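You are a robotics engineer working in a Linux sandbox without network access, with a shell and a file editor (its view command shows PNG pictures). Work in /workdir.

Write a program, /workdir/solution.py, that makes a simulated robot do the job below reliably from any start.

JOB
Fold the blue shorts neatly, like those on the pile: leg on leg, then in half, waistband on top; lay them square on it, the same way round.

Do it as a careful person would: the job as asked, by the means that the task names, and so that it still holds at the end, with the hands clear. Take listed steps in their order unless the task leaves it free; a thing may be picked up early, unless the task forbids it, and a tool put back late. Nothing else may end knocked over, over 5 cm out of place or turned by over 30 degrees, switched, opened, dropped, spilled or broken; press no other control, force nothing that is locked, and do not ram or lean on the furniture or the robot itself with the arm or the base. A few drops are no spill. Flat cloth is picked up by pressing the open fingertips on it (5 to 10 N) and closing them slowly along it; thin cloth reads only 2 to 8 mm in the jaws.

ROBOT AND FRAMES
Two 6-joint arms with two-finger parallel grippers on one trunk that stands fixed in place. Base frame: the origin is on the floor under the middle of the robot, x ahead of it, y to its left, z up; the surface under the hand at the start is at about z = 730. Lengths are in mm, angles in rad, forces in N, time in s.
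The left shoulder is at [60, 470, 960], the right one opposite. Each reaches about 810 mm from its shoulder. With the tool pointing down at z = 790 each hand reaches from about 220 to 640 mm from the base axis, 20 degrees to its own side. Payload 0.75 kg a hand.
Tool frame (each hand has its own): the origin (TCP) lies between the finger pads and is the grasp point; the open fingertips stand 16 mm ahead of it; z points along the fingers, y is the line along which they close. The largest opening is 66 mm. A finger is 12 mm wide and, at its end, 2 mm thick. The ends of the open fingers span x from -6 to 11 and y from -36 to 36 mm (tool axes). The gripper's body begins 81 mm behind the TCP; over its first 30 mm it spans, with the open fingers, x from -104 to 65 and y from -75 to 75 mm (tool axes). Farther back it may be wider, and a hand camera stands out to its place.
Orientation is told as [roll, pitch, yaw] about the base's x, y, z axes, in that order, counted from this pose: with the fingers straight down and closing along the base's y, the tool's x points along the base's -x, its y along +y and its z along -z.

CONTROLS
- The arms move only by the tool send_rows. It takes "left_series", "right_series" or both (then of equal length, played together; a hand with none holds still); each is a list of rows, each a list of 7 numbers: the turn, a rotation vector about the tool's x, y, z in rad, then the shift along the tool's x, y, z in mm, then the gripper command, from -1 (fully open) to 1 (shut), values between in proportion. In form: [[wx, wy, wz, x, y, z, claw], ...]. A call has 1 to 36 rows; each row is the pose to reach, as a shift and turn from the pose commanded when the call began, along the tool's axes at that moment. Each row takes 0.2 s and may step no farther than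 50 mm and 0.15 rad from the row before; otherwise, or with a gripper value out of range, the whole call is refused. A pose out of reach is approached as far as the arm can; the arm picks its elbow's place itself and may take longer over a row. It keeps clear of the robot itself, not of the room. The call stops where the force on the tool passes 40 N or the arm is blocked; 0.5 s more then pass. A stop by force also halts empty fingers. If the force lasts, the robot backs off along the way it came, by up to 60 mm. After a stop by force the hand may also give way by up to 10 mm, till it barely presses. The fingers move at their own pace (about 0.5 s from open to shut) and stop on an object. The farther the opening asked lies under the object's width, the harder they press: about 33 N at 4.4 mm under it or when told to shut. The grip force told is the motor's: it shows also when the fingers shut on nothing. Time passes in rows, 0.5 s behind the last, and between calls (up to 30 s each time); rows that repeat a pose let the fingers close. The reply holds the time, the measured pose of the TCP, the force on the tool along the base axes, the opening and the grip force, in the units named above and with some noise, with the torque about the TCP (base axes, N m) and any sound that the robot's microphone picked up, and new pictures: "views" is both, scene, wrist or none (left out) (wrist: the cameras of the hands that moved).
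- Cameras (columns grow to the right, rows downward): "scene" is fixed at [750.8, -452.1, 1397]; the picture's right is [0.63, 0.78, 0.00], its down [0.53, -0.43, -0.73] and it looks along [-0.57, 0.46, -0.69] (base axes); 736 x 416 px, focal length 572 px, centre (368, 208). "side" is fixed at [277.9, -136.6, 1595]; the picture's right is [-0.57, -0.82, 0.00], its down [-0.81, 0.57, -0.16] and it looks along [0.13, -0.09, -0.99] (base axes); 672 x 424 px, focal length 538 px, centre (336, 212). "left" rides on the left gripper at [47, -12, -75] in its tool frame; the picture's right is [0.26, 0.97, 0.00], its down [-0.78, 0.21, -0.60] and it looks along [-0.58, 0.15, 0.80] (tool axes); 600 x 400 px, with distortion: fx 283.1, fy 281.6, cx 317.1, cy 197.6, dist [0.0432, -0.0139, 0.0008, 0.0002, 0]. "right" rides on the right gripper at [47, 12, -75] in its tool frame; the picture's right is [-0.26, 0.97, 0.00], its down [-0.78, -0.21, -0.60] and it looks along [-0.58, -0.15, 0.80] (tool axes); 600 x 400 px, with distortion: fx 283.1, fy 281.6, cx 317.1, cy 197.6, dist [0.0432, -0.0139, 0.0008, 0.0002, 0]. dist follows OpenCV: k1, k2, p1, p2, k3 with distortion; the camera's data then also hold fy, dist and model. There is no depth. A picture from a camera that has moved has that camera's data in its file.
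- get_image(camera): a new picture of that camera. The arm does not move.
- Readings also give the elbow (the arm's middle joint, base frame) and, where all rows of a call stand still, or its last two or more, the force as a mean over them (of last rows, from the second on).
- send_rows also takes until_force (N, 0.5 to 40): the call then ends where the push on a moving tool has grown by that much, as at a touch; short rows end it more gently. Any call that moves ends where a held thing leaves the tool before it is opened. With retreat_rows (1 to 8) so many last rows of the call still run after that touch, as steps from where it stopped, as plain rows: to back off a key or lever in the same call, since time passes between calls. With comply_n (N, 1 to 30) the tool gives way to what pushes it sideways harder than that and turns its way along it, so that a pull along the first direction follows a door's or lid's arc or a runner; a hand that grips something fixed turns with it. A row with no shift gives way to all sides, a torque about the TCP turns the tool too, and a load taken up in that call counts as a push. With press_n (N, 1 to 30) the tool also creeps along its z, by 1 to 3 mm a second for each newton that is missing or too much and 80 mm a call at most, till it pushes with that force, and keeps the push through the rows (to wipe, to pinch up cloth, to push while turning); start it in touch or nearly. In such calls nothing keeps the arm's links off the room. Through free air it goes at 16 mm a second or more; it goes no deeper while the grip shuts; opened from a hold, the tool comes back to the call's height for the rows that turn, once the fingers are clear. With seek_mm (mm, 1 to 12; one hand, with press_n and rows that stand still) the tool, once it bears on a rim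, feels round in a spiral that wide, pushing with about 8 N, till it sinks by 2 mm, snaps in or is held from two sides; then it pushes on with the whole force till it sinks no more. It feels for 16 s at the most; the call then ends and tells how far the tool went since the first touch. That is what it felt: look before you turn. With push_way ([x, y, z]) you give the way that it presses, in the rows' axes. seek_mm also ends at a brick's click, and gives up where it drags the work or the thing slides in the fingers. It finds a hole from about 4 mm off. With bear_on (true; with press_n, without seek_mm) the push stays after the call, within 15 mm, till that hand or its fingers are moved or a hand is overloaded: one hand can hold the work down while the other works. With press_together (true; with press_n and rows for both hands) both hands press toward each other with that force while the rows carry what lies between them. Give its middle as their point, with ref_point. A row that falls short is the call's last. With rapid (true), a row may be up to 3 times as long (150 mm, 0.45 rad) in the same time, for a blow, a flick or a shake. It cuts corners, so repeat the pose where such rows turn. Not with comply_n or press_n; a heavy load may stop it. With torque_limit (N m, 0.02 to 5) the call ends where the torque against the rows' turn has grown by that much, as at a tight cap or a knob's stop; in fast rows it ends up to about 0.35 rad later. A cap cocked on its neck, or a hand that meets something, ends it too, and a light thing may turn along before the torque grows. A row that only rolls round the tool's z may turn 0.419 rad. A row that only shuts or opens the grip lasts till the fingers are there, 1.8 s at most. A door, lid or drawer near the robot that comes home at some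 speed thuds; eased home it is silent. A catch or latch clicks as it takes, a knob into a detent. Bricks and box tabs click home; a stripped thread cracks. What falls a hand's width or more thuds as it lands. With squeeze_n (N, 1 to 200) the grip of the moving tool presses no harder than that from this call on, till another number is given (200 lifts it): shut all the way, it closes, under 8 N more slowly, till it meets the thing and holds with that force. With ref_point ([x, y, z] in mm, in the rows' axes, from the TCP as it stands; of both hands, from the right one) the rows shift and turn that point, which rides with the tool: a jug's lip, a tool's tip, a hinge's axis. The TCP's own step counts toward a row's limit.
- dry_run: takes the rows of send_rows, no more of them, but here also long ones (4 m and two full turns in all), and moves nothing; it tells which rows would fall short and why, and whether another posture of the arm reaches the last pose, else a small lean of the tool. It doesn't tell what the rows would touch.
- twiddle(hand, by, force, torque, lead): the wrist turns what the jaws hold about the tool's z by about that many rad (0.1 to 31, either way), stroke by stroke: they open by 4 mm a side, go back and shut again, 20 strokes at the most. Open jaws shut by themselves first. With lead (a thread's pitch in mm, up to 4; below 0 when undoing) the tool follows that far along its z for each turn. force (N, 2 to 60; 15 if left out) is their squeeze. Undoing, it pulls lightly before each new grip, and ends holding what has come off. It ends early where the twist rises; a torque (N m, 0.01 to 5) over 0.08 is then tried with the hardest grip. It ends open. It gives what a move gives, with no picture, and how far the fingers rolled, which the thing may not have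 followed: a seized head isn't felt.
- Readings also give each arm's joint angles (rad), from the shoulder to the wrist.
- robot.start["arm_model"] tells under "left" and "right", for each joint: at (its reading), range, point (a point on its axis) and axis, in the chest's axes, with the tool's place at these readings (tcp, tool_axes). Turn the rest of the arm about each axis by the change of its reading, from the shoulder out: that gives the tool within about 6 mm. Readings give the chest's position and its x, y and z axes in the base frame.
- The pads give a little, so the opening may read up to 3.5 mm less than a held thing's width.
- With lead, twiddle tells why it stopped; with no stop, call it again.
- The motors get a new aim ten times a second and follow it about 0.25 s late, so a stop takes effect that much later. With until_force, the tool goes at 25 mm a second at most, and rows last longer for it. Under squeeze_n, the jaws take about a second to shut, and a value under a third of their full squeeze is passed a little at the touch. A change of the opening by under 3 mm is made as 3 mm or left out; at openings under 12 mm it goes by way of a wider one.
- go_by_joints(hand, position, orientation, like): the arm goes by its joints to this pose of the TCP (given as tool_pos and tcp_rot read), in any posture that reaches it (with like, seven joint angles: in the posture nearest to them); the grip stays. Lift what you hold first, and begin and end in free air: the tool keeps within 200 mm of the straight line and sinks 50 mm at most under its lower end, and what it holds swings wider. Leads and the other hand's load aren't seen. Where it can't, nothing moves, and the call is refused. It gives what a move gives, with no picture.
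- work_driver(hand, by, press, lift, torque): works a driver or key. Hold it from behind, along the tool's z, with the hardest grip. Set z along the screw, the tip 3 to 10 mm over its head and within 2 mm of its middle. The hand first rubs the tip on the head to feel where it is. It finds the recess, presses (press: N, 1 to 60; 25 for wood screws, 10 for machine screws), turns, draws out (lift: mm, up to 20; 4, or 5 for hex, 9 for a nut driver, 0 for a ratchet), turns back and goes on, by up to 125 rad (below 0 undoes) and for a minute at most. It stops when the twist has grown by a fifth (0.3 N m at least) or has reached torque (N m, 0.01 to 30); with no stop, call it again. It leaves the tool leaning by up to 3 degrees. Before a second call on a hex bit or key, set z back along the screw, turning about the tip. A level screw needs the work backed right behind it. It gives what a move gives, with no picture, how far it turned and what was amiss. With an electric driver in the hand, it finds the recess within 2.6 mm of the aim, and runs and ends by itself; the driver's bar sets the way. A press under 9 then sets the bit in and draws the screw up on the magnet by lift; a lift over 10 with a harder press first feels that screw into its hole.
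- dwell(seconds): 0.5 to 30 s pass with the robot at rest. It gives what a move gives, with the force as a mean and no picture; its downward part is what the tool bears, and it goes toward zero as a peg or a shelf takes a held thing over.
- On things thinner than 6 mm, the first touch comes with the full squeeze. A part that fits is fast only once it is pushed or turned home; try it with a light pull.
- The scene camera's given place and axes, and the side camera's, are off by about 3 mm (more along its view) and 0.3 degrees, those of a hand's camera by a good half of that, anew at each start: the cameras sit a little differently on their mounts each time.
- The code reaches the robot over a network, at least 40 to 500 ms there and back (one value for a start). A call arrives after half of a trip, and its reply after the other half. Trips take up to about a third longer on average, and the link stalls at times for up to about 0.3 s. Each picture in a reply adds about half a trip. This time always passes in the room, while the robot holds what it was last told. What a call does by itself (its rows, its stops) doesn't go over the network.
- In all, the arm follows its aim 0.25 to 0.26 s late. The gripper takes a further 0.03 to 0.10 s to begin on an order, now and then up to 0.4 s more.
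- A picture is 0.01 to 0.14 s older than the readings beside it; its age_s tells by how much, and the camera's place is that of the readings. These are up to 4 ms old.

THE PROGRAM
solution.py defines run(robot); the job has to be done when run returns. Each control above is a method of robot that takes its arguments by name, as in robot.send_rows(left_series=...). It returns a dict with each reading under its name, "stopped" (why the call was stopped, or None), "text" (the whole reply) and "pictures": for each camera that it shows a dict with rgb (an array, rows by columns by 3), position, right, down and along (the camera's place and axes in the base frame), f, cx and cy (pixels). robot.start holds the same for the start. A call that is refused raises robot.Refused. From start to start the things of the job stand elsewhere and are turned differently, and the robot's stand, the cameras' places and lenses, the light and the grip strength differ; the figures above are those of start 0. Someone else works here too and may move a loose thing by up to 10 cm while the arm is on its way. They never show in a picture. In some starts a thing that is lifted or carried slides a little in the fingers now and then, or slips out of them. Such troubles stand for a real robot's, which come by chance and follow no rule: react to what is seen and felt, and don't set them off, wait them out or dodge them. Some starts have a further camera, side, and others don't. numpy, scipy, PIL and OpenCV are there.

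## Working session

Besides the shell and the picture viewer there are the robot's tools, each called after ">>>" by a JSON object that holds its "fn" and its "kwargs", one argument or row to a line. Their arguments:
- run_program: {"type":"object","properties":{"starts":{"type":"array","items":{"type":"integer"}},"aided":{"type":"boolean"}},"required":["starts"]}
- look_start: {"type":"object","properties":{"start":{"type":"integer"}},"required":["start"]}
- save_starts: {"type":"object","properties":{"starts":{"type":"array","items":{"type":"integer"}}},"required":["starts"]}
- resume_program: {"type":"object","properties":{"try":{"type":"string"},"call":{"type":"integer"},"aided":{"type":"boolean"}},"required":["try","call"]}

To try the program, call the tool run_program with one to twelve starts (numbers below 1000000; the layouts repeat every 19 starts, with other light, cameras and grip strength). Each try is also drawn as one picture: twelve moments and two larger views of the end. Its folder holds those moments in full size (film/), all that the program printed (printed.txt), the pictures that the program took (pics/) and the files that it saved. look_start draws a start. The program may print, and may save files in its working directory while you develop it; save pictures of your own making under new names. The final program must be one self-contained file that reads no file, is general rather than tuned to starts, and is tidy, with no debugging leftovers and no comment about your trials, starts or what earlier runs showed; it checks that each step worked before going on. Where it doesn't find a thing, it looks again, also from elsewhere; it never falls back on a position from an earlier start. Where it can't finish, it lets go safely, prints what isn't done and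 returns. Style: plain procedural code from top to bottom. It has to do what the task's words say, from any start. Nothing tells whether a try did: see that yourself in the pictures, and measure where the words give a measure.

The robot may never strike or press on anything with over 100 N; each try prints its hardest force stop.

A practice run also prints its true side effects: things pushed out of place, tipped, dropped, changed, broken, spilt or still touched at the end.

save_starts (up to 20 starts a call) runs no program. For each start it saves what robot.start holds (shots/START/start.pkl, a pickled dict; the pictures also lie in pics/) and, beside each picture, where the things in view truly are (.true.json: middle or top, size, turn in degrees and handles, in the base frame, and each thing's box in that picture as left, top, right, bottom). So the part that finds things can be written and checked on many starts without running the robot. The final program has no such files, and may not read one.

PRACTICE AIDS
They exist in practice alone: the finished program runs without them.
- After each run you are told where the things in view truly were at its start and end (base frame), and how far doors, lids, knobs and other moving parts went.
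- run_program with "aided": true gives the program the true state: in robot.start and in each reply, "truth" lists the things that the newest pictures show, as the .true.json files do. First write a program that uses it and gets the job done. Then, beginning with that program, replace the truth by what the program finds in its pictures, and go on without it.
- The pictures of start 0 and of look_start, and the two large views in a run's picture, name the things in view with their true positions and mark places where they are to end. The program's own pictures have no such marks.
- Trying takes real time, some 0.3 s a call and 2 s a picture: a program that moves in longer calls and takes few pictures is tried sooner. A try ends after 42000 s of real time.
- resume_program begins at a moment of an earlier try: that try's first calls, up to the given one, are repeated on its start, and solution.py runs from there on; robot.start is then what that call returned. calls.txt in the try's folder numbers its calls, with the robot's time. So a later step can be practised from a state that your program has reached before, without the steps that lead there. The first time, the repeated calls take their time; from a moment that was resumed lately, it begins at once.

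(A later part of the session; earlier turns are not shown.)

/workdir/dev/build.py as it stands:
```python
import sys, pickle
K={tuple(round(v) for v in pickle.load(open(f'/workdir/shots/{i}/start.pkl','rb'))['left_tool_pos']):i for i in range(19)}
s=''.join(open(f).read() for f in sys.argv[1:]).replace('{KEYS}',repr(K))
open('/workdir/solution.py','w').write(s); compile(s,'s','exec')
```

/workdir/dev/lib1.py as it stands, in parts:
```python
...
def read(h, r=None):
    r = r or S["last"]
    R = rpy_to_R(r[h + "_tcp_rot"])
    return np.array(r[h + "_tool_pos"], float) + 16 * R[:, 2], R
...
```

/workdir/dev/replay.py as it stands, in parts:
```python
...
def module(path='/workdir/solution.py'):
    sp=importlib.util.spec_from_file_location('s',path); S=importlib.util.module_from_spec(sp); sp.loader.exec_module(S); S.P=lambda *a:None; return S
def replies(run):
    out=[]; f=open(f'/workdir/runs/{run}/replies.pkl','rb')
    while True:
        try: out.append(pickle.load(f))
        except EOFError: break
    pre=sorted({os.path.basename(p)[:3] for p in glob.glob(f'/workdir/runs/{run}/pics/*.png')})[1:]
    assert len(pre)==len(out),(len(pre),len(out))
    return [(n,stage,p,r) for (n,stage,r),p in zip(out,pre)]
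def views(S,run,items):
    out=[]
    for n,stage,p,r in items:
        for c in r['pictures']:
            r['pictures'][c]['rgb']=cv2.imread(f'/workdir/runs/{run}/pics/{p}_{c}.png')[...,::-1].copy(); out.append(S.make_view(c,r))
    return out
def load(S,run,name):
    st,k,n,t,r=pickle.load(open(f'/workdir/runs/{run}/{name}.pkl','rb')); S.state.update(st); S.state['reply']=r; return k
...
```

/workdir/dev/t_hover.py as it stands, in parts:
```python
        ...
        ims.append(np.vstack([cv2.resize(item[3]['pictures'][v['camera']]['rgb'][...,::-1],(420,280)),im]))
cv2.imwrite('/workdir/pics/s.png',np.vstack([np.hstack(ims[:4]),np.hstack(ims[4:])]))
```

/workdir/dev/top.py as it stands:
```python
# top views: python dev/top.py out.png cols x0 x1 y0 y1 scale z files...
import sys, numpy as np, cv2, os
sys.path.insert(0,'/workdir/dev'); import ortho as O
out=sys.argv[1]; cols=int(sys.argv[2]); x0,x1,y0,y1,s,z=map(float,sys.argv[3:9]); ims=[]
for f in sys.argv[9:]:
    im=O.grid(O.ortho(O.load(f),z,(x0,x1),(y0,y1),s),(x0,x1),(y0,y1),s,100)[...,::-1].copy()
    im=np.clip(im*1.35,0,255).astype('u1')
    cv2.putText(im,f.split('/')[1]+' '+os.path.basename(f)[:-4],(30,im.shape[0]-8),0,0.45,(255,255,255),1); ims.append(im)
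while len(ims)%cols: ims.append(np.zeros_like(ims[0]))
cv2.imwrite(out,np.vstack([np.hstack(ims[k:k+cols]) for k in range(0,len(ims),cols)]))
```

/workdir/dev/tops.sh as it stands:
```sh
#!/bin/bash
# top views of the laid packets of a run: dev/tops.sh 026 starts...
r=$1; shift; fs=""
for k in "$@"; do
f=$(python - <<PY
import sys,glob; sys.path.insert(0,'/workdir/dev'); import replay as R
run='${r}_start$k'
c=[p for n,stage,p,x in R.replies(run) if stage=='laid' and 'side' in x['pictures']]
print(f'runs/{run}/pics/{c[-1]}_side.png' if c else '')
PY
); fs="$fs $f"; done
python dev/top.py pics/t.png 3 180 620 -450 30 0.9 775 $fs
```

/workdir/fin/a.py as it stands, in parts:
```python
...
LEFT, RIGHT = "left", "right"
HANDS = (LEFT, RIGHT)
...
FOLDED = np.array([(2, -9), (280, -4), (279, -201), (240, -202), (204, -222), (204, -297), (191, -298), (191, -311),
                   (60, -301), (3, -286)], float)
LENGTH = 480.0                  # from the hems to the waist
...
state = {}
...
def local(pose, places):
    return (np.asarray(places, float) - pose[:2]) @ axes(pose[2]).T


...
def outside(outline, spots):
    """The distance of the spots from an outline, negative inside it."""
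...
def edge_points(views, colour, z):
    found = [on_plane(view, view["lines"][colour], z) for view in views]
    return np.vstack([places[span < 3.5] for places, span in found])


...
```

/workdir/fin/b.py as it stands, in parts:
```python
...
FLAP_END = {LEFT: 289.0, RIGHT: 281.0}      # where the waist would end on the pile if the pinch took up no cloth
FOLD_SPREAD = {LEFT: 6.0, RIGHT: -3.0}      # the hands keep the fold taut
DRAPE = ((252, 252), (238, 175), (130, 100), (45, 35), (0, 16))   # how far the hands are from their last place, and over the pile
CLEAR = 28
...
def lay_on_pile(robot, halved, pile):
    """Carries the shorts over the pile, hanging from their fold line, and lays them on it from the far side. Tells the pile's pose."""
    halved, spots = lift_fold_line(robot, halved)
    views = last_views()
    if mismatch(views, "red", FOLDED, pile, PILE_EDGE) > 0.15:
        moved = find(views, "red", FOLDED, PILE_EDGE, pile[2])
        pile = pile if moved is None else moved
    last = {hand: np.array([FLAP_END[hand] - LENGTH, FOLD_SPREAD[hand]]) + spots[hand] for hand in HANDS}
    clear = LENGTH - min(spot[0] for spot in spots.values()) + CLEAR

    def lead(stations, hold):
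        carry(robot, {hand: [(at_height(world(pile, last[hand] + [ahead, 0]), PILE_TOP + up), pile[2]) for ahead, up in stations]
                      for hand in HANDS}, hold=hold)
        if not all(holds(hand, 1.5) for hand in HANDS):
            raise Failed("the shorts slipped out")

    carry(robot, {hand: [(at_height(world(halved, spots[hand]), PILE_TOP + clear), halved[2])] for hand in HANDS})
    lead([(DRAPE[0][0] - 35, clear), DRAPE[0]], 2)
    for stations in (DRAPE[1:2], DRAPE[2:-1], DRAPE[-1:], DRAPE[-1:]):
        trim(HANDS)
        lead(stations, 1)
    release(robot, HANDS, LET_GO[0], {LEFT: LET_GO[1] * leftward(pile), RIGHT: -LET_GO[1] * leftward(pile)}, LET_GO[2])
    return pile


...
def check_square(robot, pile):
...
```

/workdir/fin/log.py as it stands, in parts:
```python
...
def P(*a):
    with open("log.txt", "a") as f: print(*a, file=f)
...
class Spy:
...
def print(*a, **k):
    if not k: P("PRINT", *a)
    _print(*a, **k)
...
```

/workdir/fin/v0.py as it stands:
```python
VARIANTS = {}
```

```bash
cd /workdir && dev/tops.sh 027 2 5 10 11 17 18; ls runs/027_start10/film; tail -32 runs/027_start10/calls.txt | cut -c1-160
```

```text
00_0s.png
01_17s.png
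02_37s.png
03_54s.png
04_71s.png
05_88s.png
06_103s.png
07_120s.png
08_140s.png
09_158s.png
10_177s.png
11_192s.png
64 136.4 s send_rows
65 138.0 s send_rows
66 139.6 s send_rows
67 141.5 s send_rows
68 144.9 s send_rows
69 146.3 s send_rows
70 148.9 s send_rows
71 150.2 s send_rows
72 151.2 s send_rows
73 153.4 s send_rows
74 156.6 s send_rows
75 158.3 s send_rows
76 158.4 s get_image
77 158.6 s get_image
78 160.8 s send_rows
79 162.4 s send_rows
80 162.5 s get_image
81 162.7 s get_image
82 167.1 s send_rows
83 168.7 s send_rows
84 172.3 s send_rows
85 173.9 s send_rows
86 177.3 s send_rows
87 177.5 s get_image
88 177.6 s get_image
89 181.9 s send_rows
90 183.4 s send_rows
91 186.7 s send_rows
92 188.2 s send_rows
93 191.9 s send_rows
94 192.0 s get_image
95 192.2 s get_image
```

View /workdir/pics/t.png

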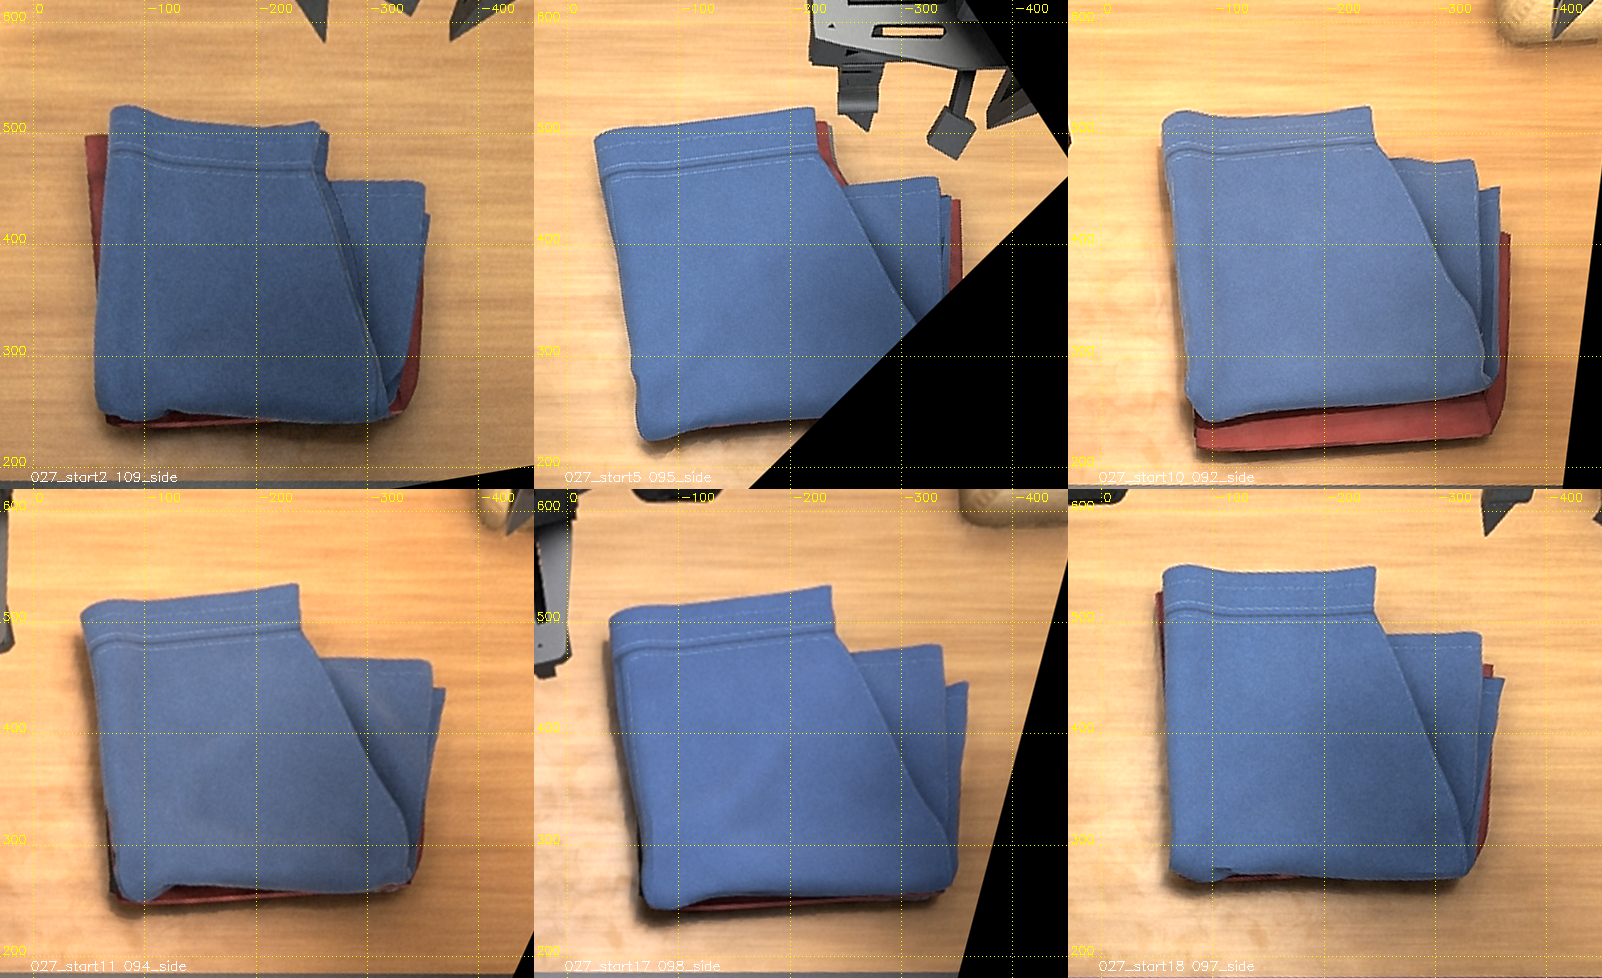

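```bash
cd /workdir; cat dev/e16.py; cat dev/replay.py; cat dev/top.py
```

```text
BASE = dict(stretch=(26, 6, 12), corner=34.0, taut=12, inset=(15, 4), sweep=50, line=211.0, edge=(56.0, 10), side=(0, -6), taken=(15, 4),
            path=((223, 240), (173, 170), (83, 100), (30, 50), (0, 20)), let_go=(50.0, 35, (3, 6, 9, 12, 25, 55, 85)), extra=None, squeeze={})
VARIANTS = {0: dict(extra="slide", squeeze=dict(squeeze_n=30)),
            4: dict(extra="pat", let_go=(36.0, 0, (3, 6, 10, 25, 55, 85))),
            3: dict(path=((223, 240), (193, 170), (100, 90), (45, 35), (0, 16)), extra="flap"),
            15: dict(edge=(46.0, 9), stretch=(36, 6, 12), extra="slide"),
            8: dict(path=((205, 240), (160, 170), (80, 100), (30, 55), (0, 26)), extra="pat", squeeze=dict(squeeze_n=30)),
            14: dict(squeeze=dict(squeeze_n=30), edge=(50.0, 10), let_go=(56.0, 50, (0, 0, 2, 4, 6, 25, 55, 85)))}


def run(robot):
    k = which(robot); V.update(BASE); V.update(VARIANTS[k]); P(VARIANTS[k]); robot = Spy(robot); begin(robot)
    try:
        shorts, pile = survey(robot); keep("surveyed", shorts=shorts, pile=pile)
        middle = shorts[1]
        turned = turn_spread(robot, shorts, pile, middle); keep("turned", turned=turned, pile=pile)
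        halved = fold_leg_on_leg(robot, turned); keep("halved", halved=halved, pile=pile)
        halved = turn_back(robot, halved, pile, middle); keep("back", halved=halved, pile=pile)
        home, pile = fetch_pile(robot, pile, halved); keep("fetched", halved=halved, pile=pile, home=home)
        lay_on_pile(robot, halved, pile); keep("laid", pile=pile, home=home)
        P("OVER", overhangs(look(robot, *over_packet(pile)), pile)); report("pile", pile); keep("measured", pile=pile, home=home)
        if V["extra"]:
            if V["extra"] == "slide":
                slide(robot, FOLDED, glide(pile, pile + [12, 12, 0], MIDDLE, 4), {LEFT: (110, -45), RIGHT: (110, -235)}, PILE_TOP + 18, 4)
            else:
                spots = {LEFT: (25, -45), RIGHT: (25, -240)} if V["extra"] == "pat" else {LEFT: (215, -30), RIGHT: (150, -215)}
                hover(robot, {hand: (world(pile, spots[hand]), pile[2] + np.pi / 2 * (V["extra"] != "pat") * (1 if hand == RIGHT else -1), 50.0, np.zeros(2)) for hand in HANDS}, PILE_TOP + 28)
                touch(robot, HANDS, PILE_TOP + 14)
                if V["extra"] == "flap":
                    move(robot, {hand: [(state["plan"][hand][0] + at_height(15 * unit(pile[2]), 0),)] for hand in HANDS}, 8, hold=1, press_n=4)
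                resync(HANDS); release(robot, HANDS, 50.0)
            P("OVER", overhangs(look(robot, *over_packet(pile)), pile)); report("pile", pile); keep("extra", pile=pile, home=home)
        return_pile(robot, pile, home)
    except (Failed, SystemError) as why:
        P("FAILED", why); look(robot, both((340, 300, 1040), -0.5, 0.0))
# offline replay of the pictures of a run
import pickle, glob, os, sys, importlib.util, numpy as np, cv2
np.set_printoptions(suppress=True,precision=1,linewidth=200)
def module(path='/workdir/solution.py'):
    sp=importlib.util.spec_from_file_location('s',path); S=importlib.util.module_from_spec(sp); sp.loader.exec_module(S); S.P=lambda *a:None; return S
def replies(run):
    out=[]; f=open(f'/workdir/runs/{run}/replies.pkl','rb')
    while True:
        try: out.append(pickle.load(f))
        except EOFError: break
    pre=sorted({os.path.basename(p)[:3] for p in glob.glob(f'/workdir/runs/{run}/pics/*.png')})[1:]
    assert len(pre)==len(out),(len(pre),len(out))
    return [(n,stage,p,r) for (n,stage,r),p in zip(out,pre)]
def views(S,run,items):
    out=[]
    for n,stage,p,r in items:
        for c in r['pictures']:
            r['pictures'][c]['rgb']=cv2.imread(f'/workdir/runs/{run}/pics/{p}_{c}.png')[...,::-1].copy(); out.append(S.make_view(c,r))
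    return out
def load(S,run,name):
    st,k,n,t,r=pickle.load(open(f'/workdir/runs/{run}/{name}.pkl','rb')); S.state.update(st); S.state['reply']=r; return k
def truth(r):
    t=[t for t in r.get('truth') or [] if t['name']=='blue shorts']
    return np.array(t[0]['own_corners']) if t else None
# top views: python dev/top.py out.png cols x0 x1 y0 y1 scale z files...
import sys, numpy as np, cv2, os
sys.path.insert(0,'/workdir/dev'); import ortho as O
out=sys.argv[1]; cols=int(sys.argv[2]); x0,x1,y0,y1,s,z=map(float,sys.argv[3:9]); ims=[]
for f in sys.argv[9:]:
    im=O.grid(O.ortho(O.load(f),z,(x0,x1),(y0,y1),s),(x0,x1),(y0,y1),s,100)[...,::-1].copy()
    im=np.clip(im*1.35,0,255).astype('u1')
    cv2.putText(im,f.split('/')[1]+' '+os.path.basename(f)[:-4],(30,im.shape[0]-8),0,0.45,(255,255,255),1); ims.append(im)
while len(ims)%cols: ims.append(np.zeros_like(ims[0]))
cv2.imwrite(out,np.vstack([np.hstack(ims[k:k+cols]) for k in range(0,len(ims),cols)]))
```

```bash
cd /workdir && for d in runs/02[5-7]_start*; do echo "$(basename $d) $(grep TIPS $d/log.txt | tail -1 | sed 's/array//g; s/TIPS//' ) $(grep 'SEEN PACKET' $d/log.txt | sed 's/.*corners//') $(grep NECK $d/log.txt) $(grep OVER $d/log.txt | tr -d "'(),[]")"; done; dev/tops.sh 026 12 9 0 7 2 5
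```

```text
025_start1  {'left': ([229.8, -52.1]), 'right': ([ 233.9, -242.2])} [7.3, 6.8]  [[143.0, -324.0], [191.0, -321.0], [267.0, -203.0], [275.0, -207.0]]  OVER near 4 near 22 far 2 far -3 left -8 left -10 right 2 right 14
025_start12  {'left': ([228. , -57.9]), 'right': ([ 236.7, -240.7])} [4.8, 6.8]  [[163.0, -312.0], [202.0, -309.0], [251.0, -225.0], [271.0, -219.0]]  OVER near -24 near 7 far -15 far -13 left -26 left -16 right -2 right 4
025_start13  {'left': ([228.8, -37.9]), 'right': ([ 236.9, -235.2])} [3.6, 9.1]  [[152.0, -321.0], [194.0, -324.0], [275.0, -191.0], [280.0, -192.0]]  OVER near -12 near 9 far -1 far 0 left 5 left 6 right -5 right 16
025_start16  {'left': ([228.4, -46.1]), 'right': ([ 235.4, -232.7])} [7.6, 8.6]  [[171.0, -307.0], [200.0, -298.0], [280.0, -183.0], [281.0, -192.0]]  OVER near 8 near 10 far 3 far 1 left 2 left 6 right -15 right -1
025_start7  {'left': ([229.4, -38.8]), 'right': ([ 236.3, -243.5])} [7.6, 6.2]  [[187.0, -324.0], [195.0, -336.0], [284.0, -223.0], [276.0, -208.0]]  OVER near -15 near 1 far 0 far 3 left -10 left -15 right 6 right 18
025_start9  {'left': ([229. , -37.7]), 'right': ([ 234.4, -237.8])} [4.0, 2.4]  [[194.0, -289.0], [180.0, 93.0], [317.0, -107.0], [270.0, -198.0]]  OVER near -7 near -3 far 12 far -2 left 31 left 46 right -27 right -19
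026_start0  {'left': ([230.7, -50. ]), 'right': ([ 241.6, -238.4])} [3.6, 6.5]  [[179.0, -299.0], [207.0, -299.0], [270.0, -203.0], [267.0, -207.0]] NECK [[290. -15.]] OVER near -10 near 6 far 16 far -3 left 9 left -4 right -22 right -8
026_start12  {'left': ([228.6, -51.9]), 'right': ([ 243.4, -237.5])} [3.6, 8.4]  [[159.0, -310.0], [211.0, -309.0], [259.0, -194.0], [276.0, -192.0]] NECK [[256.  -3.]] OVER near 5 near 10 far -9 far -3 left -8 left 1 right -7 right 6
026_start2  {'left': ([231.2, -47. ]), 'right': ([ 239.6, -247.8])} [6.7, 6.3]  [[195.0, -301.0], [221.0, -300.0], [231.0, -213.0], [274.0, -197.0]] NECK [[262. -24.]] OVER near 3 near -3 far -5 far -7 left -4 left -13 right -6 right 0
026_start5  {'left': ([232.3, -49.2]), 'right': ([ 237.8, -239.2])} [7.0, 6.8]  [[171.0, -323.0], [191.0, -323.0], [240.0, -181.0], [270.0, -188.0]] NECK [[245.   4.]] OVER near -8 near 9 far -20 far -10 left -1 left 8 right -9 right 12
026_start7  {'left': ([232.9, -45.8]), 'right': ([ 243.5, -234.5])} [8.5, 8.1]  [[160.0, -320.0], [184.0, -312.0], [274.0, -194.0], [270.0, -205.0]] NECK [[291. -12.]] OVER near -12 near 17 far 9 far -7 left 13 left 1 right -22 right 8
026_start9  {'left': ([230.1, -42.3]), 'right': ([ 240.7, -230.2])} [4.4, 8.9]  [[146.0, -294.0], [185.0, -296.0], [260.0, -176.0], [263.0, -181.0]] NECK [[257.   9.]] OVER near 2 near 16 far -6 far -8 left 17 left 15 right -28 right -13
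027_start10  {'left': ([227.7, -41.3]), 'right': ([ 242.1, -228.4])} [7.7, 6.7]  [[201.0, -295.0], [226.0, -277.0], [268.0, -183.0], [283.0, -187.0]] NECK [[279.   5.]] OVER near -2 near -8 far -2 far -4 left 6 left 12 right -19 right -16
027_start11  {'left': ([226.3, -41.3]), 'right': ([ 241.8, -231.6])} [4.0, 7.4]  [[176.0, -316.0], [198.0, -311.0], [271.0, -179.0], [274.0, -187.0]] NECK [[266.   7.]] OVER near -10 near 2 far -2 far 1 left 4 left 11 right -5 right 3
027_start17  {'left': ([230.9, -40.1]), 'right': ([ 239.4, -234.5])} [4.6, 8.7]  [[188.0, -306.0], [224.0, -286.0], [268.0, -173.0], [280.0, -183.0]] NECK [[271.  13.]] OVER near -7 near -1 far -1 far 4 left 9 left 21 right -10 right -4
027_start18  {'left': ([227.9, -53.9]), 'right': ([ 240.9, -241. ])} [5.9, 6.9]  [[173.0, -315.0], [212.0, -299.0], [267.0, -204.0], [274.0, -200.0]] NECK [[283. -11.]] OVER near -3 near 10 far 8 far -3 left 7 left 0 right -6 right -1
027_start2  {'left': ([230.9, -56.4]), 'right': ([ 239.6, -232.6])} [6.9, 6.4]  [[183.0, -303.0], [206.0, -311.0], [259.0, -227.0], [257.0, -209.0]] NECK [[284. -31.]] OVER near -8 near 8 far -7 far -13 left 4 left -17 right -8 right -2
027_start5  {'left': ([230.1, -46.9]), 'right': ([ 239.7, -231.5])} [8.0, 7.8]  [[190.0, -298.0], [206.0, -291.0], [271.0, -169.0], [276.0, -183.0]] NECK [[272.  14.]] OVER near 0 near 1 far -2 far -1 left 7 left 18 right -17 right -14
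```

```bash
cd /workdir && for k in 0 2 5 12; do echo == $k; grep -A13 "KEEP held" runs/026_start$k/log.txt | cut -c1-190 | tail -10; done
```

```text
== 0
[71] lead<lay_on_pile t=169.2 real=1803 | l [ 490  -78 1010] d=[-9 -1 -4] tilt=44 roll=-35.1 Fz=-4.0 w=4.0/33 | r [ 542 -272 1009] d=[12 -1 -5] tilt=3 roll=-2.7 Fz=2.9 w=6.5/16
      T blue shorts [[520, -340, 836], [538, -339, 809], [558, -224, 778], [600, -209, 796]] neck [544 -39 795] top 1041.0
[72] lead<lay_on_pile t=170.8 real=1851 | l [474 -84 931] d=[ 4 -2 -1] tilt=34 roll=-28.6 Fz=-2.2 w=4.0/33 | r [ 501 -282  927] d=[ 1 -6 -5] tilt=1 roll=-0.5 Fz=0.4 w=6.5/16
      T blue shorts [[482, -340, 758], [528, -326, 732], [556, -221, 731], [580, -213, 735]] neck [520 -36 741] top 958.0
[73] lead<lay_on_pile t=173.3 real=1939 | l [ 325 -107  798] d=[ 2 -1  1] tilt=14 roll=-13.2 Fz=1.4 w=4.0/33 | r [ 357 -302  805] d=[ 2 -1  8] tilt=1 roll=1.1 Fz=-2.3 w=6.5/17
      T blue shorts [[485, -341, 762], [519, -333, 742], [562, -220, 731], [579, -221, 746]] neck [527 -37 747] top 836.0
[74] lead<lay_on_pile t=174.7 real=1995 | l [ 288 -112  781] d=[9 1 3] tilt=11 roll=-10.5 Fz=3.8 w=3.6/33 | r [ 309 -305  782] d=[0 2 4] tilt=1 roll=0.6 Fz=-4.1 w=6.5/16
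      T blue shorts [[469, -346, 764], [498, -343, 764], [542, -235, 762], [545, -241, 779]] neck [523 -47 774] top 813.0
[75] release<lay_on_pile t=177.2 real=2063 | l [266 -59 833] d=[ -5   5 -30] tilt=8 roll=-7.4 Fz=-3.7 w=55.8/0 | r [ 312 -358  865] d=[-6 -1  2] tilt=0 roll=-0.3 Fz=-4.2 w=56.2/0
      T blue shorts [[459, -345, 764], [487, -340, 770], [533, -235, 765], [531, -239, 780]] neck [523 -46 775] top 796.0
== 2
[70] lead<lay_on_pile t=142.7 real=1597 | l [ 485  -85 1007] d=[-5 -2 -7] tilt=45 roll=-33.1 Fz=-3.9 w=6.4/14 | r [ 501 -280 1011] d=[-4 11 -3] tilt=3 roll=2.1 Fz=2.4 w=6.2/20
      T blue shorts [[498, -342, 826], [519, -343, 812], [509, -256, 781], [562, -228, 782]] neck [506 -63 786] top 1038.0
[71] lead<lay_on_pile t=144.1 real=1638 | l [461 -88 935] d=[ 1 -2  3] tilt=34 roll=-27.7 Fz=-1.1 w=6.4/14 | r [ 473 -296  935] d=[-2 -2  3] tilt=0 roll=-0.2 Fz=0.2 w=6.2/19
      T blue shorts [[459, -343, 756], [494, -340, 737], [500, -257, 765], [558, -227, 735]] neck [500 -65 763] top 963.0
[72] lead<lay_on_pile t=146.3 real=1712 | l [316 -97 794] d=[ 4  2 -3] tilt=10 roll=-9.7 Fz=0.0 w=6.2/13 | r [ 329 -310  805] d=[ 2 -3  8] tilt=1 roll=-0.6 Fz=-2.7 w=6.2/20
      T blue shorts [[461, -348, 762], [491, -346, 756], [497, -258, 764], [556, -228, 748]] neck [500 -65 763] top 834.0
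[73] lead<lay_on_pile t=147.7 real=1768 | l [ 271 -102  779] d=[3 0 1] tilt=7 roll=-6.5 Fz=1.9 w=6.2/13 | r [ 284 -311  782] d=[ 2 -1  4] tilt=1 roll=-0.1 Fz=-2.0 w=6.2/20
      T blue shorts [[446, -350, 767], [472, -347, 770], [475, -259, 765], [520, -242, 775]] neck [488 -68 765] top 811.0
[74] release<lay_on_pile t=149.9 real=1842 | l [260 -50 836] d=[ -3   3 -27] tilt=4 roll=-4.2 Fz=-3.1 w=55.6/0 | r [ 282 -357  863] d=[-4  3  0] tilt=1 roll=0.6 Fz=-4.5 w=55.4/0
      T blue shorts [[446, -350, 765], [471, -347, 767], [474, -259, 765], [515, -240, 776]] neck [488 -68 764] top 801.0
== 5
[69] lead<lay_on_pile t=168.7 real=1838 | l [ 500  -91 1006] d=[-4 -1 -8] tilt=47 roll=-34.2 Fz=-4.3 w=6.5/28 | r [ 506 -285 1003] d=[ -6   4 -11] tilt=2 roll=0.9 Fz=1.6 w=6.5/21
      T blue shorts [[459, -357, 831], [494, -365, 820], [511, -222, 763], [575, -207, 781]] neck [521 -36 802] top 1030.0
[70] lead<lay_on_pile t=170.4 real=1884 | l [477 -93 931] d=[ 3  0 -1] tilt=37 roll=-29.6 Fz=-2.3 w=6.5/27 | r [ 481 -294  931] d=[-2 -3 -1] tilt=0 roll=-0.1 Fz=-0.8 w=6.5/21
      T blue shorts [[444, -369, 764], [490, -366, 749], [508, -224, 764], [575, -204, 738]] neck [480 -41 753] top 955.0
[71] lead<lay_on_pile t=172.9 real=1961 | l [ 329 -107  796] d=[ 4 -2 -1] tilt=13 roll=-12.6 Fz=0.5 w=6.5/28 | r [ 339 -302  804] d=[4 0 7] tilt=1 roll=-0.1 Fz=-2.0 w=6.5/21
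      T blue shorts [[452, -373, 762], [478, -372, 759], [507, -226, 764], [566, -212, 754]] neck [483 -40 760] top 832.0
[72] lead<lay_on_pile t=174.4 real=2015 | l [ 285 -112  780] d=[ 4 -4  2] tilt=10 roll=-9.4 Fz=2.4 w=6.5/28 | r [ 295 -306  781] d=[5 0 3] tilt=1 roll=-0.2 Fz=-1.7 w=6.5/21
      T blue shorts [[438, -378, 762], [456, -378, 766], [493, -233, 763], [527, -237, 776]] neck [482 -48 771] top 816.0
[73] release<lay_on_pile t=176.9 real=2075 | l [269 -53 835] d=[ -8   5 -28] tilt=7 roll=-6.3 Fz=-3.4 w=56.5/0 | r [ 288 -356  862] d=[-5  0 -1] tilt=1 roll=-0.5 Fz=-4.3 w=56.2/0
      T blue shorts [[433, -379, 761], [453, -377, 767], [491, -232, 763], [521, -237, 776]] neck [482 -47 770] top 812.0
== 12
[69] lead<lay_on_pile t=147.8 real=1738 | l [ 499  -85 1010] d=[-6 -2 -4] tilt=47 roll=-36.0 Fz=-4.9 w=3.4/33 | r [ 525 -259 1006] d=[-4 17 -8] tilt=2 roll=1.3 Fz=3.1 w=8.2/20
      T blue shorts [[489, -338, 864], [542, -338, 820], [553, -219, 770], [579, -209, 781]] neck [520 -36 788] top 1046.0
[70] lead<lay_on_pile t=149.2 real=1771 | l [475 -87 933] d=[0 0 1] tilt=36 roll=-29.1 Fz=-2.5 w=3.4/33 | r [ 496 -279  933] d=[-2  0  1] tilt=0 roll=0.1 Fz=0.3 w=8.2/20
      T blue shorts [[463, -350, 788], [510, -342, 745], [535, -226, 763], [583, -202, 738]] neck [497 -42 761] top 972.0
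[71] lead<lay_on_pile t=151.5 real=1851 | l [ 331 -101  795] d=[ 3  1 -2] tilt=13 roll=-12.3 Fz=0.5 w=3.4/33 | r [ 351 -297  804] d=[ 0 -3  7] tilt=1 roll=-1.1 Fz=-1.9 w=8.2/19
      T blue shorts [[440, -356, 764], [504, -345, 750], [527, -228, 763], [572, -209, 749]] neck [496 -40 766] top 843.0
[72] lead<lay_on_pile t=152.8 real=1901 | l [ 288 -108  778] d=[ 4 -1  0] tilt=10 roll=-9.3 Fz=1.8 w=3.4/33 | r [ 309 -299  781] d=[2 0 3] tilt=1 roll=-0.3 Fz=-2.3 w=8.2/20
      T blue shorts [[432, -359, 764], [485, -353, 764], [520, -233, 764], [541, -231, 778]] neck [497 -45 771] top 821.0
[73] release<lay_on_pile t=155.1 real=1986 | l [274 -56 837] d=[ -5   1 -26] tilt=7 roll=-6.7 Fz=-3.5 w=55.5/0 | r [ 306 -347  863] d=[-6  3  0] tilt=1 roll=0.6 Fz=-4.8 w=55.9/0
      T blue shorts [[433, -359, 764], [485, -353, 764], [520, -233, 764], [537, -229, 781]] neck [497 -44 769] top 804.0
```

```bash
cd /workdir && python - <<'E'
s=open('fin/b.py').read()
s=s.replace('''FOLD_SPREAD = {LEFT: 6.0, RIGHT: -3.0}      # the hands keep the fold taut
''','''FOLD_MIDDLE, FOLD_TAUT = -143.0, 9.0        # n of the point midway between the hands, and how far they are drawn apart
''')
s=s.replace('''    last = {hand: np.array([FLAP_END[hand] - LENGTH, FOLD_SPREAD[hand]]) + spots[hand] for hand in HANDS}
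''','''    half = (spots[LEFT][1] - spots[RIGHT][1] + FOLD_TAUT) / 2
    last = {hand: np.array([FLAP_END[hand] - LENGTH + spots[hand][0], FOLD_MIDDLE + side * half]) for hand, side in zip(HANDS, (1, -1))}
''')
open('fin/b.py','w').write(s)
E
cat > fin/res.py <<'E'


# ======== resume wrapper ========
import json, fcntl, os
whole_run = run
def run(robot):
    if robot.start["t"] < 5: return whole_run(robot)
    with open("/workdir/fin/queue.json", "r+") as f:
        fcntl.flock(f, fcntl.LOCK_EX); q = json.load(f); v = q.pop(0); f.seek(0); f.truncate(); json.dump(q, f)
    P("VARIANT", v); src = "/workdir/runs/" + v.pop("src"); globals().update(v)
    st, k, n, t, r = pickle.load(open(src + "/held.pkl", "rb")); state.update(st); state["reply"] = robot.start
    f = pickle.load(open(src + "/fetched.pkl", "rb"))[1]
    globals()["lift_fold_line"] = lambda robot, halved: (k["halved"], k["spots"])
    robot = Spy(robot)
    try:
        pile = lay_on_pile(robot, f["halved"], f["pile"]); check_square(robot, pile)
    except Failed as why:
        print("FAILED", why)
E
cat > fin/queue.json <<'E'
[{"src":"027_start10","DRAPE":[[252,252],[238,175],[140,125],[60,75],[25,60],[0,16]]},
 {"src":"027_start10","DRAPE":[[252,252],[238,175],[150,150],[85,115],[48,92],[18,48],[0,16]]}]
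E
python dev/build.py fin/a.py fin/b.py fin/log.py fin/v0.py fin/res.py
```

```text
(no output)
```

>>> {"fn": "resume_program", "kwargs": {
  "try": "027_start10",
  "call": 66,
  "aided": true
}}

```text
start 10: the program ran to its end; ended at 160 s after 11 calls; force stops 0; side effects: wash pile was pushed out of place; picture: runs/028_start10/film.png
truly, at the start (base frame, mm): blue shorts middle [428.0, 40.0, 733.0], its own corners (two of the hem, then the upper outer ends) [[190.0, 357.0, 736.0], [190.0, -277.0, 736.0], [670.0, -158.0, 737.0], [669.0, 235.0, 740.0]], the middle of its top edge [670.0, 40.0, 732.0], 100% lying open; short hedge middle [407.0, 590.0, 746.0], turned -93.0 degrees; short hedge middle [355.0, 595.0, 746.0], turned -92.0 degrees; short hedge middle [459.0, 600.0, 746.0], turned -88.0 degrees; short hedge middle [511.0, 592.0, 746.0], turned -88.0 degrees
truly, at the end (base frame, mm): blue shorts middle [373.0, -207.0, 772.0], its own corners (two of the hem, then the upper outer ends) [[455.0, -366.0, 764.0], [474.0, -352.0, 764.0], [521.0, -245.0, 763.0], [533.0, -250.0, 784.0]], the middle of its top edge [503.0, -60.0, 774.0], 31% lying open; folded red shorts middle [389.0, -230.0, 754.0], turned -86.0 degrees; folded grey shorts middle [382.0, -237.0, 738.0], turned -88.0 degrees
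```

>>> {"fn": "resume_program", "kwargs": {
  "try": "027_start10",
  "call": 66,
  "aided": true
}}

```text
start 10: the program ran to its end; ended at 159 s after 11 calls; force stops 0; side effects: wash pile was pushed out of place; picture: runs/029_start10/film.png
truly, at the start (base frame, mm): blue shorts middle [428.0, 40.0, 733.0], its own corners (two of the hem, then the upper outer ends) [[190.0, 357.0, 736.0], [190.0, -277.0, 736.0], [670.0, -158.0, 737.0], [669.0, 235.0, 740.0]], the middle of its top edge [670.0, 40.0, 732.0], 100% lying open; short hedge middle [407.0, 590.0, 746.0], turned -93.0 degrees; short hedge middle [355.0, 595.0, 746.0], turned -92.0 degrees; short hedge middle [459.0, 600.0, 746.0], turned -88.0 degrees; short hedge middle [511.0, 592.0, 746.0], turned -88.0 degrees
truly, at the end (base frame, mm): blue shorts middle [373.0, -208.0, 771.0], its own corners (two of the hem, then the upper outer ends) [[454.0, -362.0, 764.0], [473.0, -350.0, 763.0], [527.0, -255.0, 763.0], [534.0, -261.0, 782.0]], the middle of its top edge [520.0, -68.0, 777.0], 31% lying open; folded red shorts middle [390.0, -230.0, 754.0], turned -86.0 degrees; folded grey shorts middle [382.0, -237.0, 738.0], turned -88.0 degrees
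```

```bash
cd /workdir; for r in 028 029; do cut -c1-200 runs/${r}_start10/log.txt; ls runs/${r}_start10/pics | grep side.png; done
```

```text
VARIANT {'src': '027_start10', 'DRAPE': [[252, 252], [238, 175], [140, 125], [60, 75], [25, 60], [0, 16]]}
mismatch red 0.0 lay_on_pile
[1] lay_on_pile t=141.7 real=1464 | l [ 464  236 1025] d=[ -1  -1 -17] tilt=2 roll=1.7 Fz=-4.3 w=7.7/23 | r [ 484   64 1014] d=[  2  13 -29] tilt=37 roll=27.1 Fz=1.3 w=6.7/13
      T blue shorts [[431, 8, 819], [483, 23, 802], [508, 102, 792], [564, 102, 807]] neck [534 281 825] top 1052.0
      T folded red  [390.0, -230.0, 754.0] 4.0
      T folded grey [382.0, -238.0, 738.0] 3.0
[2] lead<lay_on_pile t=145.3 real=1549 | l [ 523 -110 1007] d=[-7 -7 -7] tilt=56 roll=-37.8 Fz=-0.2 w=6.7/20 | r [ 545 -285 1026] d=[-5 14 12] tilt=3 roll=2.5 Fz=-6.1 w=6.7/13
      T blue shorts [[504, -377, 851], [542, -371, 834], [539, -259, 798], [588, -249, 802]] neck [538 -72 804] top 1052.0
[3] lead<lay_on_pile t=146.7 real=1581 | l [ 516 -105  940] d=[ 0 -1  3] tilt=48 roll=-35.1 Fz=0.7 w=6.7/20 | r [ 535 -297  923] d=[  0   2 -14] tilt=2 roll=-0.5 Fz=0.6 w=6.7/14
      T blue shorts [[491, -366, 744], [526, -343, 731], [543, -226, 731], [586, -217, 731]] neck [521 -53 755] top 962.0
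[4] lead<lay_on_pile t=149.8 real=1658 | l [ 311 -116  823] d=[8 3 1] tilt=16 roll=-14.9 Fz=0.7 w=6.7/20 | r [ 324 -316  829] d=[ 1 -2  7] tilt=2 roll=-1.2 Fz=-3.4 w=5.1/27
      T blue shorts [[463, -366, 763], [483, -353, 756], [533, -241, 761], [549, -246, 781]] neck [504 -59 772] top 854.0
[5] lead<lay_on_pile t=151.1 real=1700 | l [ 282 -115  778] d=[4 5 0] tilt=12 roll=-11.0 Fz=2.6 w=6.7/20 | r [ 304 -314  792] d=[ 7  1 14] tilt=2 roll=0.4 Fz=3.2 w=5.1/27
      T blue shorts [[456, -367, 764], [476, -353, 765], [524, -244, 763], [538, -246, 783]] neck [503 -58 773] top 816.0
[6] lead<lay_on_pile t=152.1 real=1736 | l [ 282 -119  777] d=[ 3  1 -1] tilt=12 roll=-11.3 Fz=2.3 w=6.7/20 | r [ 299 -314  782] d=[1 1 4] tilt=0 roll=0.3 Fz=4.9 w=5.1/27
      T blue shorts [[456, -367, 764], [475, -353, 766], [522, -245, 763], [536, -248, 784]] neck [503 -59 774] top 807.0
[7] release<lay_on_pile t=154.3 real=1797 | l [269 -67 834] d=[ -6   3 -29] tilt=10 roll=-9.2 Fz=-3.1 w=55.7/0 | r [ 291 -364  854] d=[-10   1  -9] tilt=2 roll=0.1 Fz=-4.6 w=55.7/0
      T blue shorts [[455, -366, 764], [474, -352, 764], [521, -245, 763], [533, -250, 784]] neck [503 -60 774] top 795.0
      T folded red  [389.0, -230.0, 754.0] 4.0
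      T folded grey [382.0, -237.0, 738.0] 2.0
KEEP laid after call 7
[8] shoot<look<check_square t=157.5 real=1809 | l [ 384   47 1024] d=[ -4  -4 -21] tilt=9 roll=4.5 Fz=-5.4 w=65.6/0 | r [ 275 -275 1079] d=[-10   1  -1] tilt=15 roll=-8.7 Fz=-4.0 w=64.6/0
[9] shoot<look<check_square t=159.2 real=1814 | r [ 388 -276 1079] d=[-10   1  -1] tilt=2 roll=0.6 Fz=-3.7 w=64.6/0
OVER [('near', 2), ('near', -3), ('far', -5), ('far', 2), ('left', -1), ('left', 0), ('right', -10), ('right', -8)]
SEEN PACKET [238.9 -77.5   3.8] corners [[196.0, -302.0], [216.0, -289.0], [270.0, -186.0], [282.0, -192.0]]
NECK [[265.  -0.]]
KEEP measured after call 11
099_side.png
VARIANT {'src': '027_start10', 'DRAPE': [[252, 252], [238, 175], [150, 150], [85, 115], [48, 92], [18, 48], [0, 16]]}
mismatch red 0.0 lay_on_pile
[1] lay_on_pile t=141.5 real=82 | l [ 464  236 1023] d=[ -1  -1 -19] tilt=2 roll=1.7 Fz=-3.8 w=7.7/23 | r [ 485   63 1012] d=[  3  13 -30] tilt=37 roll=27.1 Fz=-4.2 w=6.7/13
      T blue shorts [[422, 6, 820], [485, 24, 800], [506, 102, 791], [559, 101, 804]] neck [525 281 821] top 1050.0
      T folded red  [390.0, -230.0, 754.0] 4.0
      T folded grey [382.0, -238.0, 738.0] 3.0
[2] lead<lay_on_pile t=145.2 real=154 | l [ 523 -111 1007] d=[-7 -7 -7] tilt=57 roll=-37.9 Fz=0.6 w=6.7/20 | r [ 545 -285 1026] d=[-4 14 12] tilt=2 roll=2.2 Fz=-5.9 w=6.7/13
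      T blue shorts [[505, -377, 852], [542, -371, 834], [539, -259, 798], [589, -249, 802]] neck [538 -72 804] top 1052.0
[3] lead<lay_on_pile t=146.7 real=181 | l [ 516 -103  936] d=[ 0  1 -1] tilt=47 roll=-34.7 Fz=-1.5 w=6.7/20 | r [ 535 -297  923] d=[  0   3 -14] tilt=2 roll=-0.3 Fz=0.5 w=6.7/14
      T blue shorts [[494, -364, 743], [531, -340, 731], [545, -227, 731], [582, -220, 735]] neck [533 -45 740] top 958.0
[4] lead<lay_on_pile t=149.5 real=235 | l [ 305 -116  812] d=[9 3 2] tilt=15 roll=-14.0 Fz=1.0 w=6.4/20 | r [ 319 -316  824] d=[ 3 -2 14] tilt=2 roll=-0.8 Fz=0.1 w=6.7/14
      T blue shorts [[460, -361, 764], [481, -349, 760], [538, -254, 760], [550, -258, 780]] neck [529 -66 773] top 849.0
[5] lead<lay_on_pile t=150.7 real=274 | l [ 282 -116  778] d=[4 4 0] tilt=12 roll=-11.3 Fz=2.1 w=6.7/20 | r [ 302 -315  786] d=[4 0 8] tilt=1 roll=0.0 Fz=3.4 w=6.7/14
      T blue shorts [[455, -363, 764], [474, -351, 763], [530, -255, 763], [540, -257, 783]] neck [522 -67 777] top 812.0
[6] lead<lay_on_pile t=151.7 real=303 | l [ 280 -119  777] d=[ 2  1 -1] tilt=12 roll=-11.3 Fz=1.7 w=6.7/20 | r [ 298 -315  781] d=[0 0 3] tilt=0 roll=0.0 Fz=3.8 w=6.7/14
      T blue shorts [[455, -363, 764], [474, -350, 764], [528, -255, 764], [538, -258, 783]] neck [519 -68 778] top 806.0
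[7] release<lay_on_pile t=153.9 real=358 | l [268 -68 836] d=[ -7   2 -27] tilt=10 roll=-9.2 Fz=-3.1 w=55.7/0 | r [ 291 -364  854] d=[-10   1  -9] tilt=2 roll=0.1 Fz=-4.6 w=56.3/0
      T blue shorts [[454, -362, 764], [473, -350, 763], [527, -255, 763], [534, -261, 782]] neck [520 -68 777] top 795.0
      T folded grey [382.0, -237.0, 738.0] 2.0
KEEP laid after call 7
[8] shoot<look<check_square t=157.1 real=369 | l [ 383   46 1026] d=[ -5  -5 -19] tilt=10 roll=4.5 Fz=-5.2 w=64.6/0 | r [ 275 -275 1078] d=[-10   1  -2] tilt=15 roll=-8.6 Fz=-4.0 w=65.3/0
[9] shoot<look<check_square t=158.8 real=374 | r [ 388 -275 1078] d=[-10   1  -2] tilt=2 roll=0.6 Fz=-2.6 w=65.3/0
OVER [('near', 5), ('near', -2), ('far', 7), ('far', 3), ('left', -5), ('left', -4), ('right', -13), ('right', -11)]
SEEN PACKET [238.9 -77.5   3.8] corners [[196.0, -298.0], [216.0, -287.0], [276.0, -196.0], [282.0, -203.0]]
NECK [[281.  -9.]]
KEEP measured after call 11
100_side.png
```

```bash
cd /workdir && python dev/top.py pics/t.png 2 180 620 -450 30 0.7 775 runs/028_start10/pics/099_side.png runs/029_start10/pics/100_side.png
```

```text
(no output)
```

View /workdir/pics/t.png

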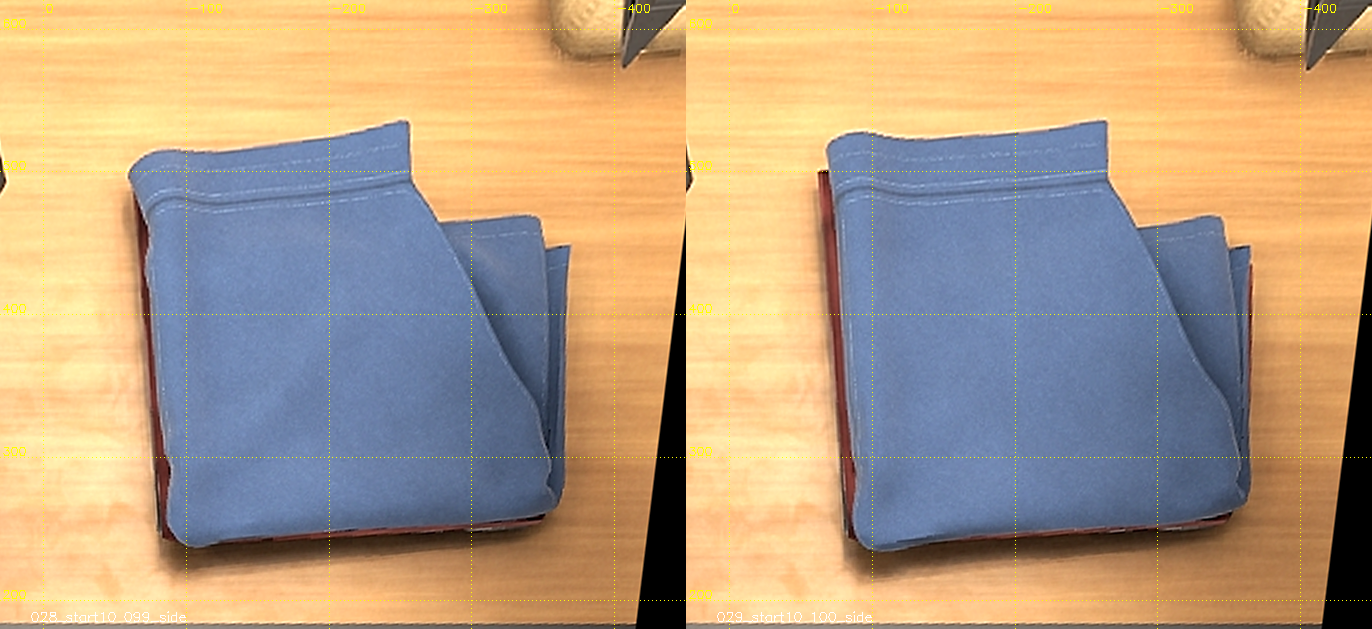

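```bash
cd /workdir && cat > dev/t_under.py <<'E'
import sys; sys.path.insert(0,'/workdir/dev'); import replay as R, numpy as np, glob, os
from scipy.optimize import least_squares
import matplotlib; matplotlib.use('Agg'); import matplotlib.pyplot as plt
S=R.module()
runs=[os.path.basename(d) for d in sorted(glob.glob('/workdir/runs/02[67]_start*'))]
fig,ax=plt.subplots(3,4,figsize=(16,11))
for run,a in zip(runs,ax.ravel()):
    k=R.load(S,run,'laid'); pile=k['pile']
    V=[v for v in R.views(S,run,[i for i in R.replies(run) if i[1]=='laid']) if v['camera']!='side']
    pts=S.edge_points(V,'red',S.PILE_EDGE); L=S.local(pile,pts); B=S.local(pile,S.edge_points(V,'blue',S.PACKET_EDGE))
    ch=pts[np.abs(S.outside(S.FOLDED,L))<45]
    sh=least_squares(lambda s:np.r_[S.outside(S.FOLDED,S.local(pile,ch-s)),1.0*s],np.zeros(2),loss='soft_l1',f_scale=5).x
    print(run,len(ch),sh.round(1))
    a.plot(-L[:,1],L[:,0],'r.',ms=2); a.plot(-B[:,1],B[:,0],'b.',ms=2); F=np.vstack([S.FOLDED,S.FOLDED[:1]]); a.plot(-F[:,1],F[:,0],'k-',lw=.5); a.set_xlim(-60,370); a.set_ylim(-60,340); a.set_aspect(1); a.set_title(run)
plt.tight_layout(); plt.savefig('/workdir/pics/s.png',dpi=90)
E
python dev/t_under.py
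```

```text
Traceback (most recent call last):
  File "/workdir/dev/t_under.py", line 3, in <module>
    import matplotlib; matplotlib.use('Agg'); import matplotlib.pyplot as plt
    ^^^^^^^^^^^^^^^^^
ModuleNotFoundError: No module named 'matplotlib'
```

```bash
cd /workdir && cat > dev/t_under.py <<'E'
import sys; sys.path.insert(0,'/workdir/dev'); import replay as R, numpy as np, glob, os, cv2
from scipy.optimize import least_squares
S=R.module()
runs=[os.path.basename(d) for d in sorted(glob.glob('/workdir/runs/02[67]_start*'))]; ims=[]
px=lambda L:np.c_[60-L[:,1],340-L[:,0]].round().astype(np.int32)
for run in runs:
    k=R.load(S,run,'laid'); pile=k['pile']
    V=[v for v in R.views(S,run,[i for i in R.replies(run) if i[1]=='laid']) if v['camera']!='side']
    pts=S.edge_points(V,'red',S.PILE_EDGE); L=S.local(pile,pts); B=S.local(pile,S.edge_points(V,'blue',S.PACKET_EDGE))
    ch=pts[np.abs(S.outside(S.FOLDED,L))<45]
    sh=least_squares(lambda s:np.r_[S.outside(S.FOLDED,S.local(pile,ch-s)),1.0*s],np.zeros(2),loss='soft_l1',f_scale=5).x
    print(run,len(ch),sh.round(1))
    im=np.full((400,430,3),255,'u1'); cv2.polylines(im,[px(S.FOLDED)],True,(0,0,0))
    for P_,c in((L,(0,0,255)),(B,(255,0,0))):
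        for p in px(P_): cv2.circle(im,tuple(map(int,p)),1,c,-1)
    cv2.putText(im,run,(120,200),0,.5,(0,0,0)); ims.append(im)
cv2.imwrite('/workdir/pics/s.png',np.vstack([np.hstack(ims[k:k+4]) for k in range(0,12,4)]))
E
python dev/t_under.py
```

```text
026_start0 599 [2.4 0. ]
026_start12 503 [ 0.9 -2.1]
026_start2 635 [ 1.1 -1.9]
026_start5 687 [-0.4 -1.2]
026_start7 292 [ 2.4 -2.3]
026_start9 502 [-2.3 -0.4]
027_start10 993 [-25.9  -1.7]
027_start11 412 [1.9 0.3]
027_start17 262 [2.6 0.6]
027_start18 576 [-1.4 -1.6]
027_start2 663 [ 2.7 -1.3]
027_start5 528 [-1.3  0.3]
```

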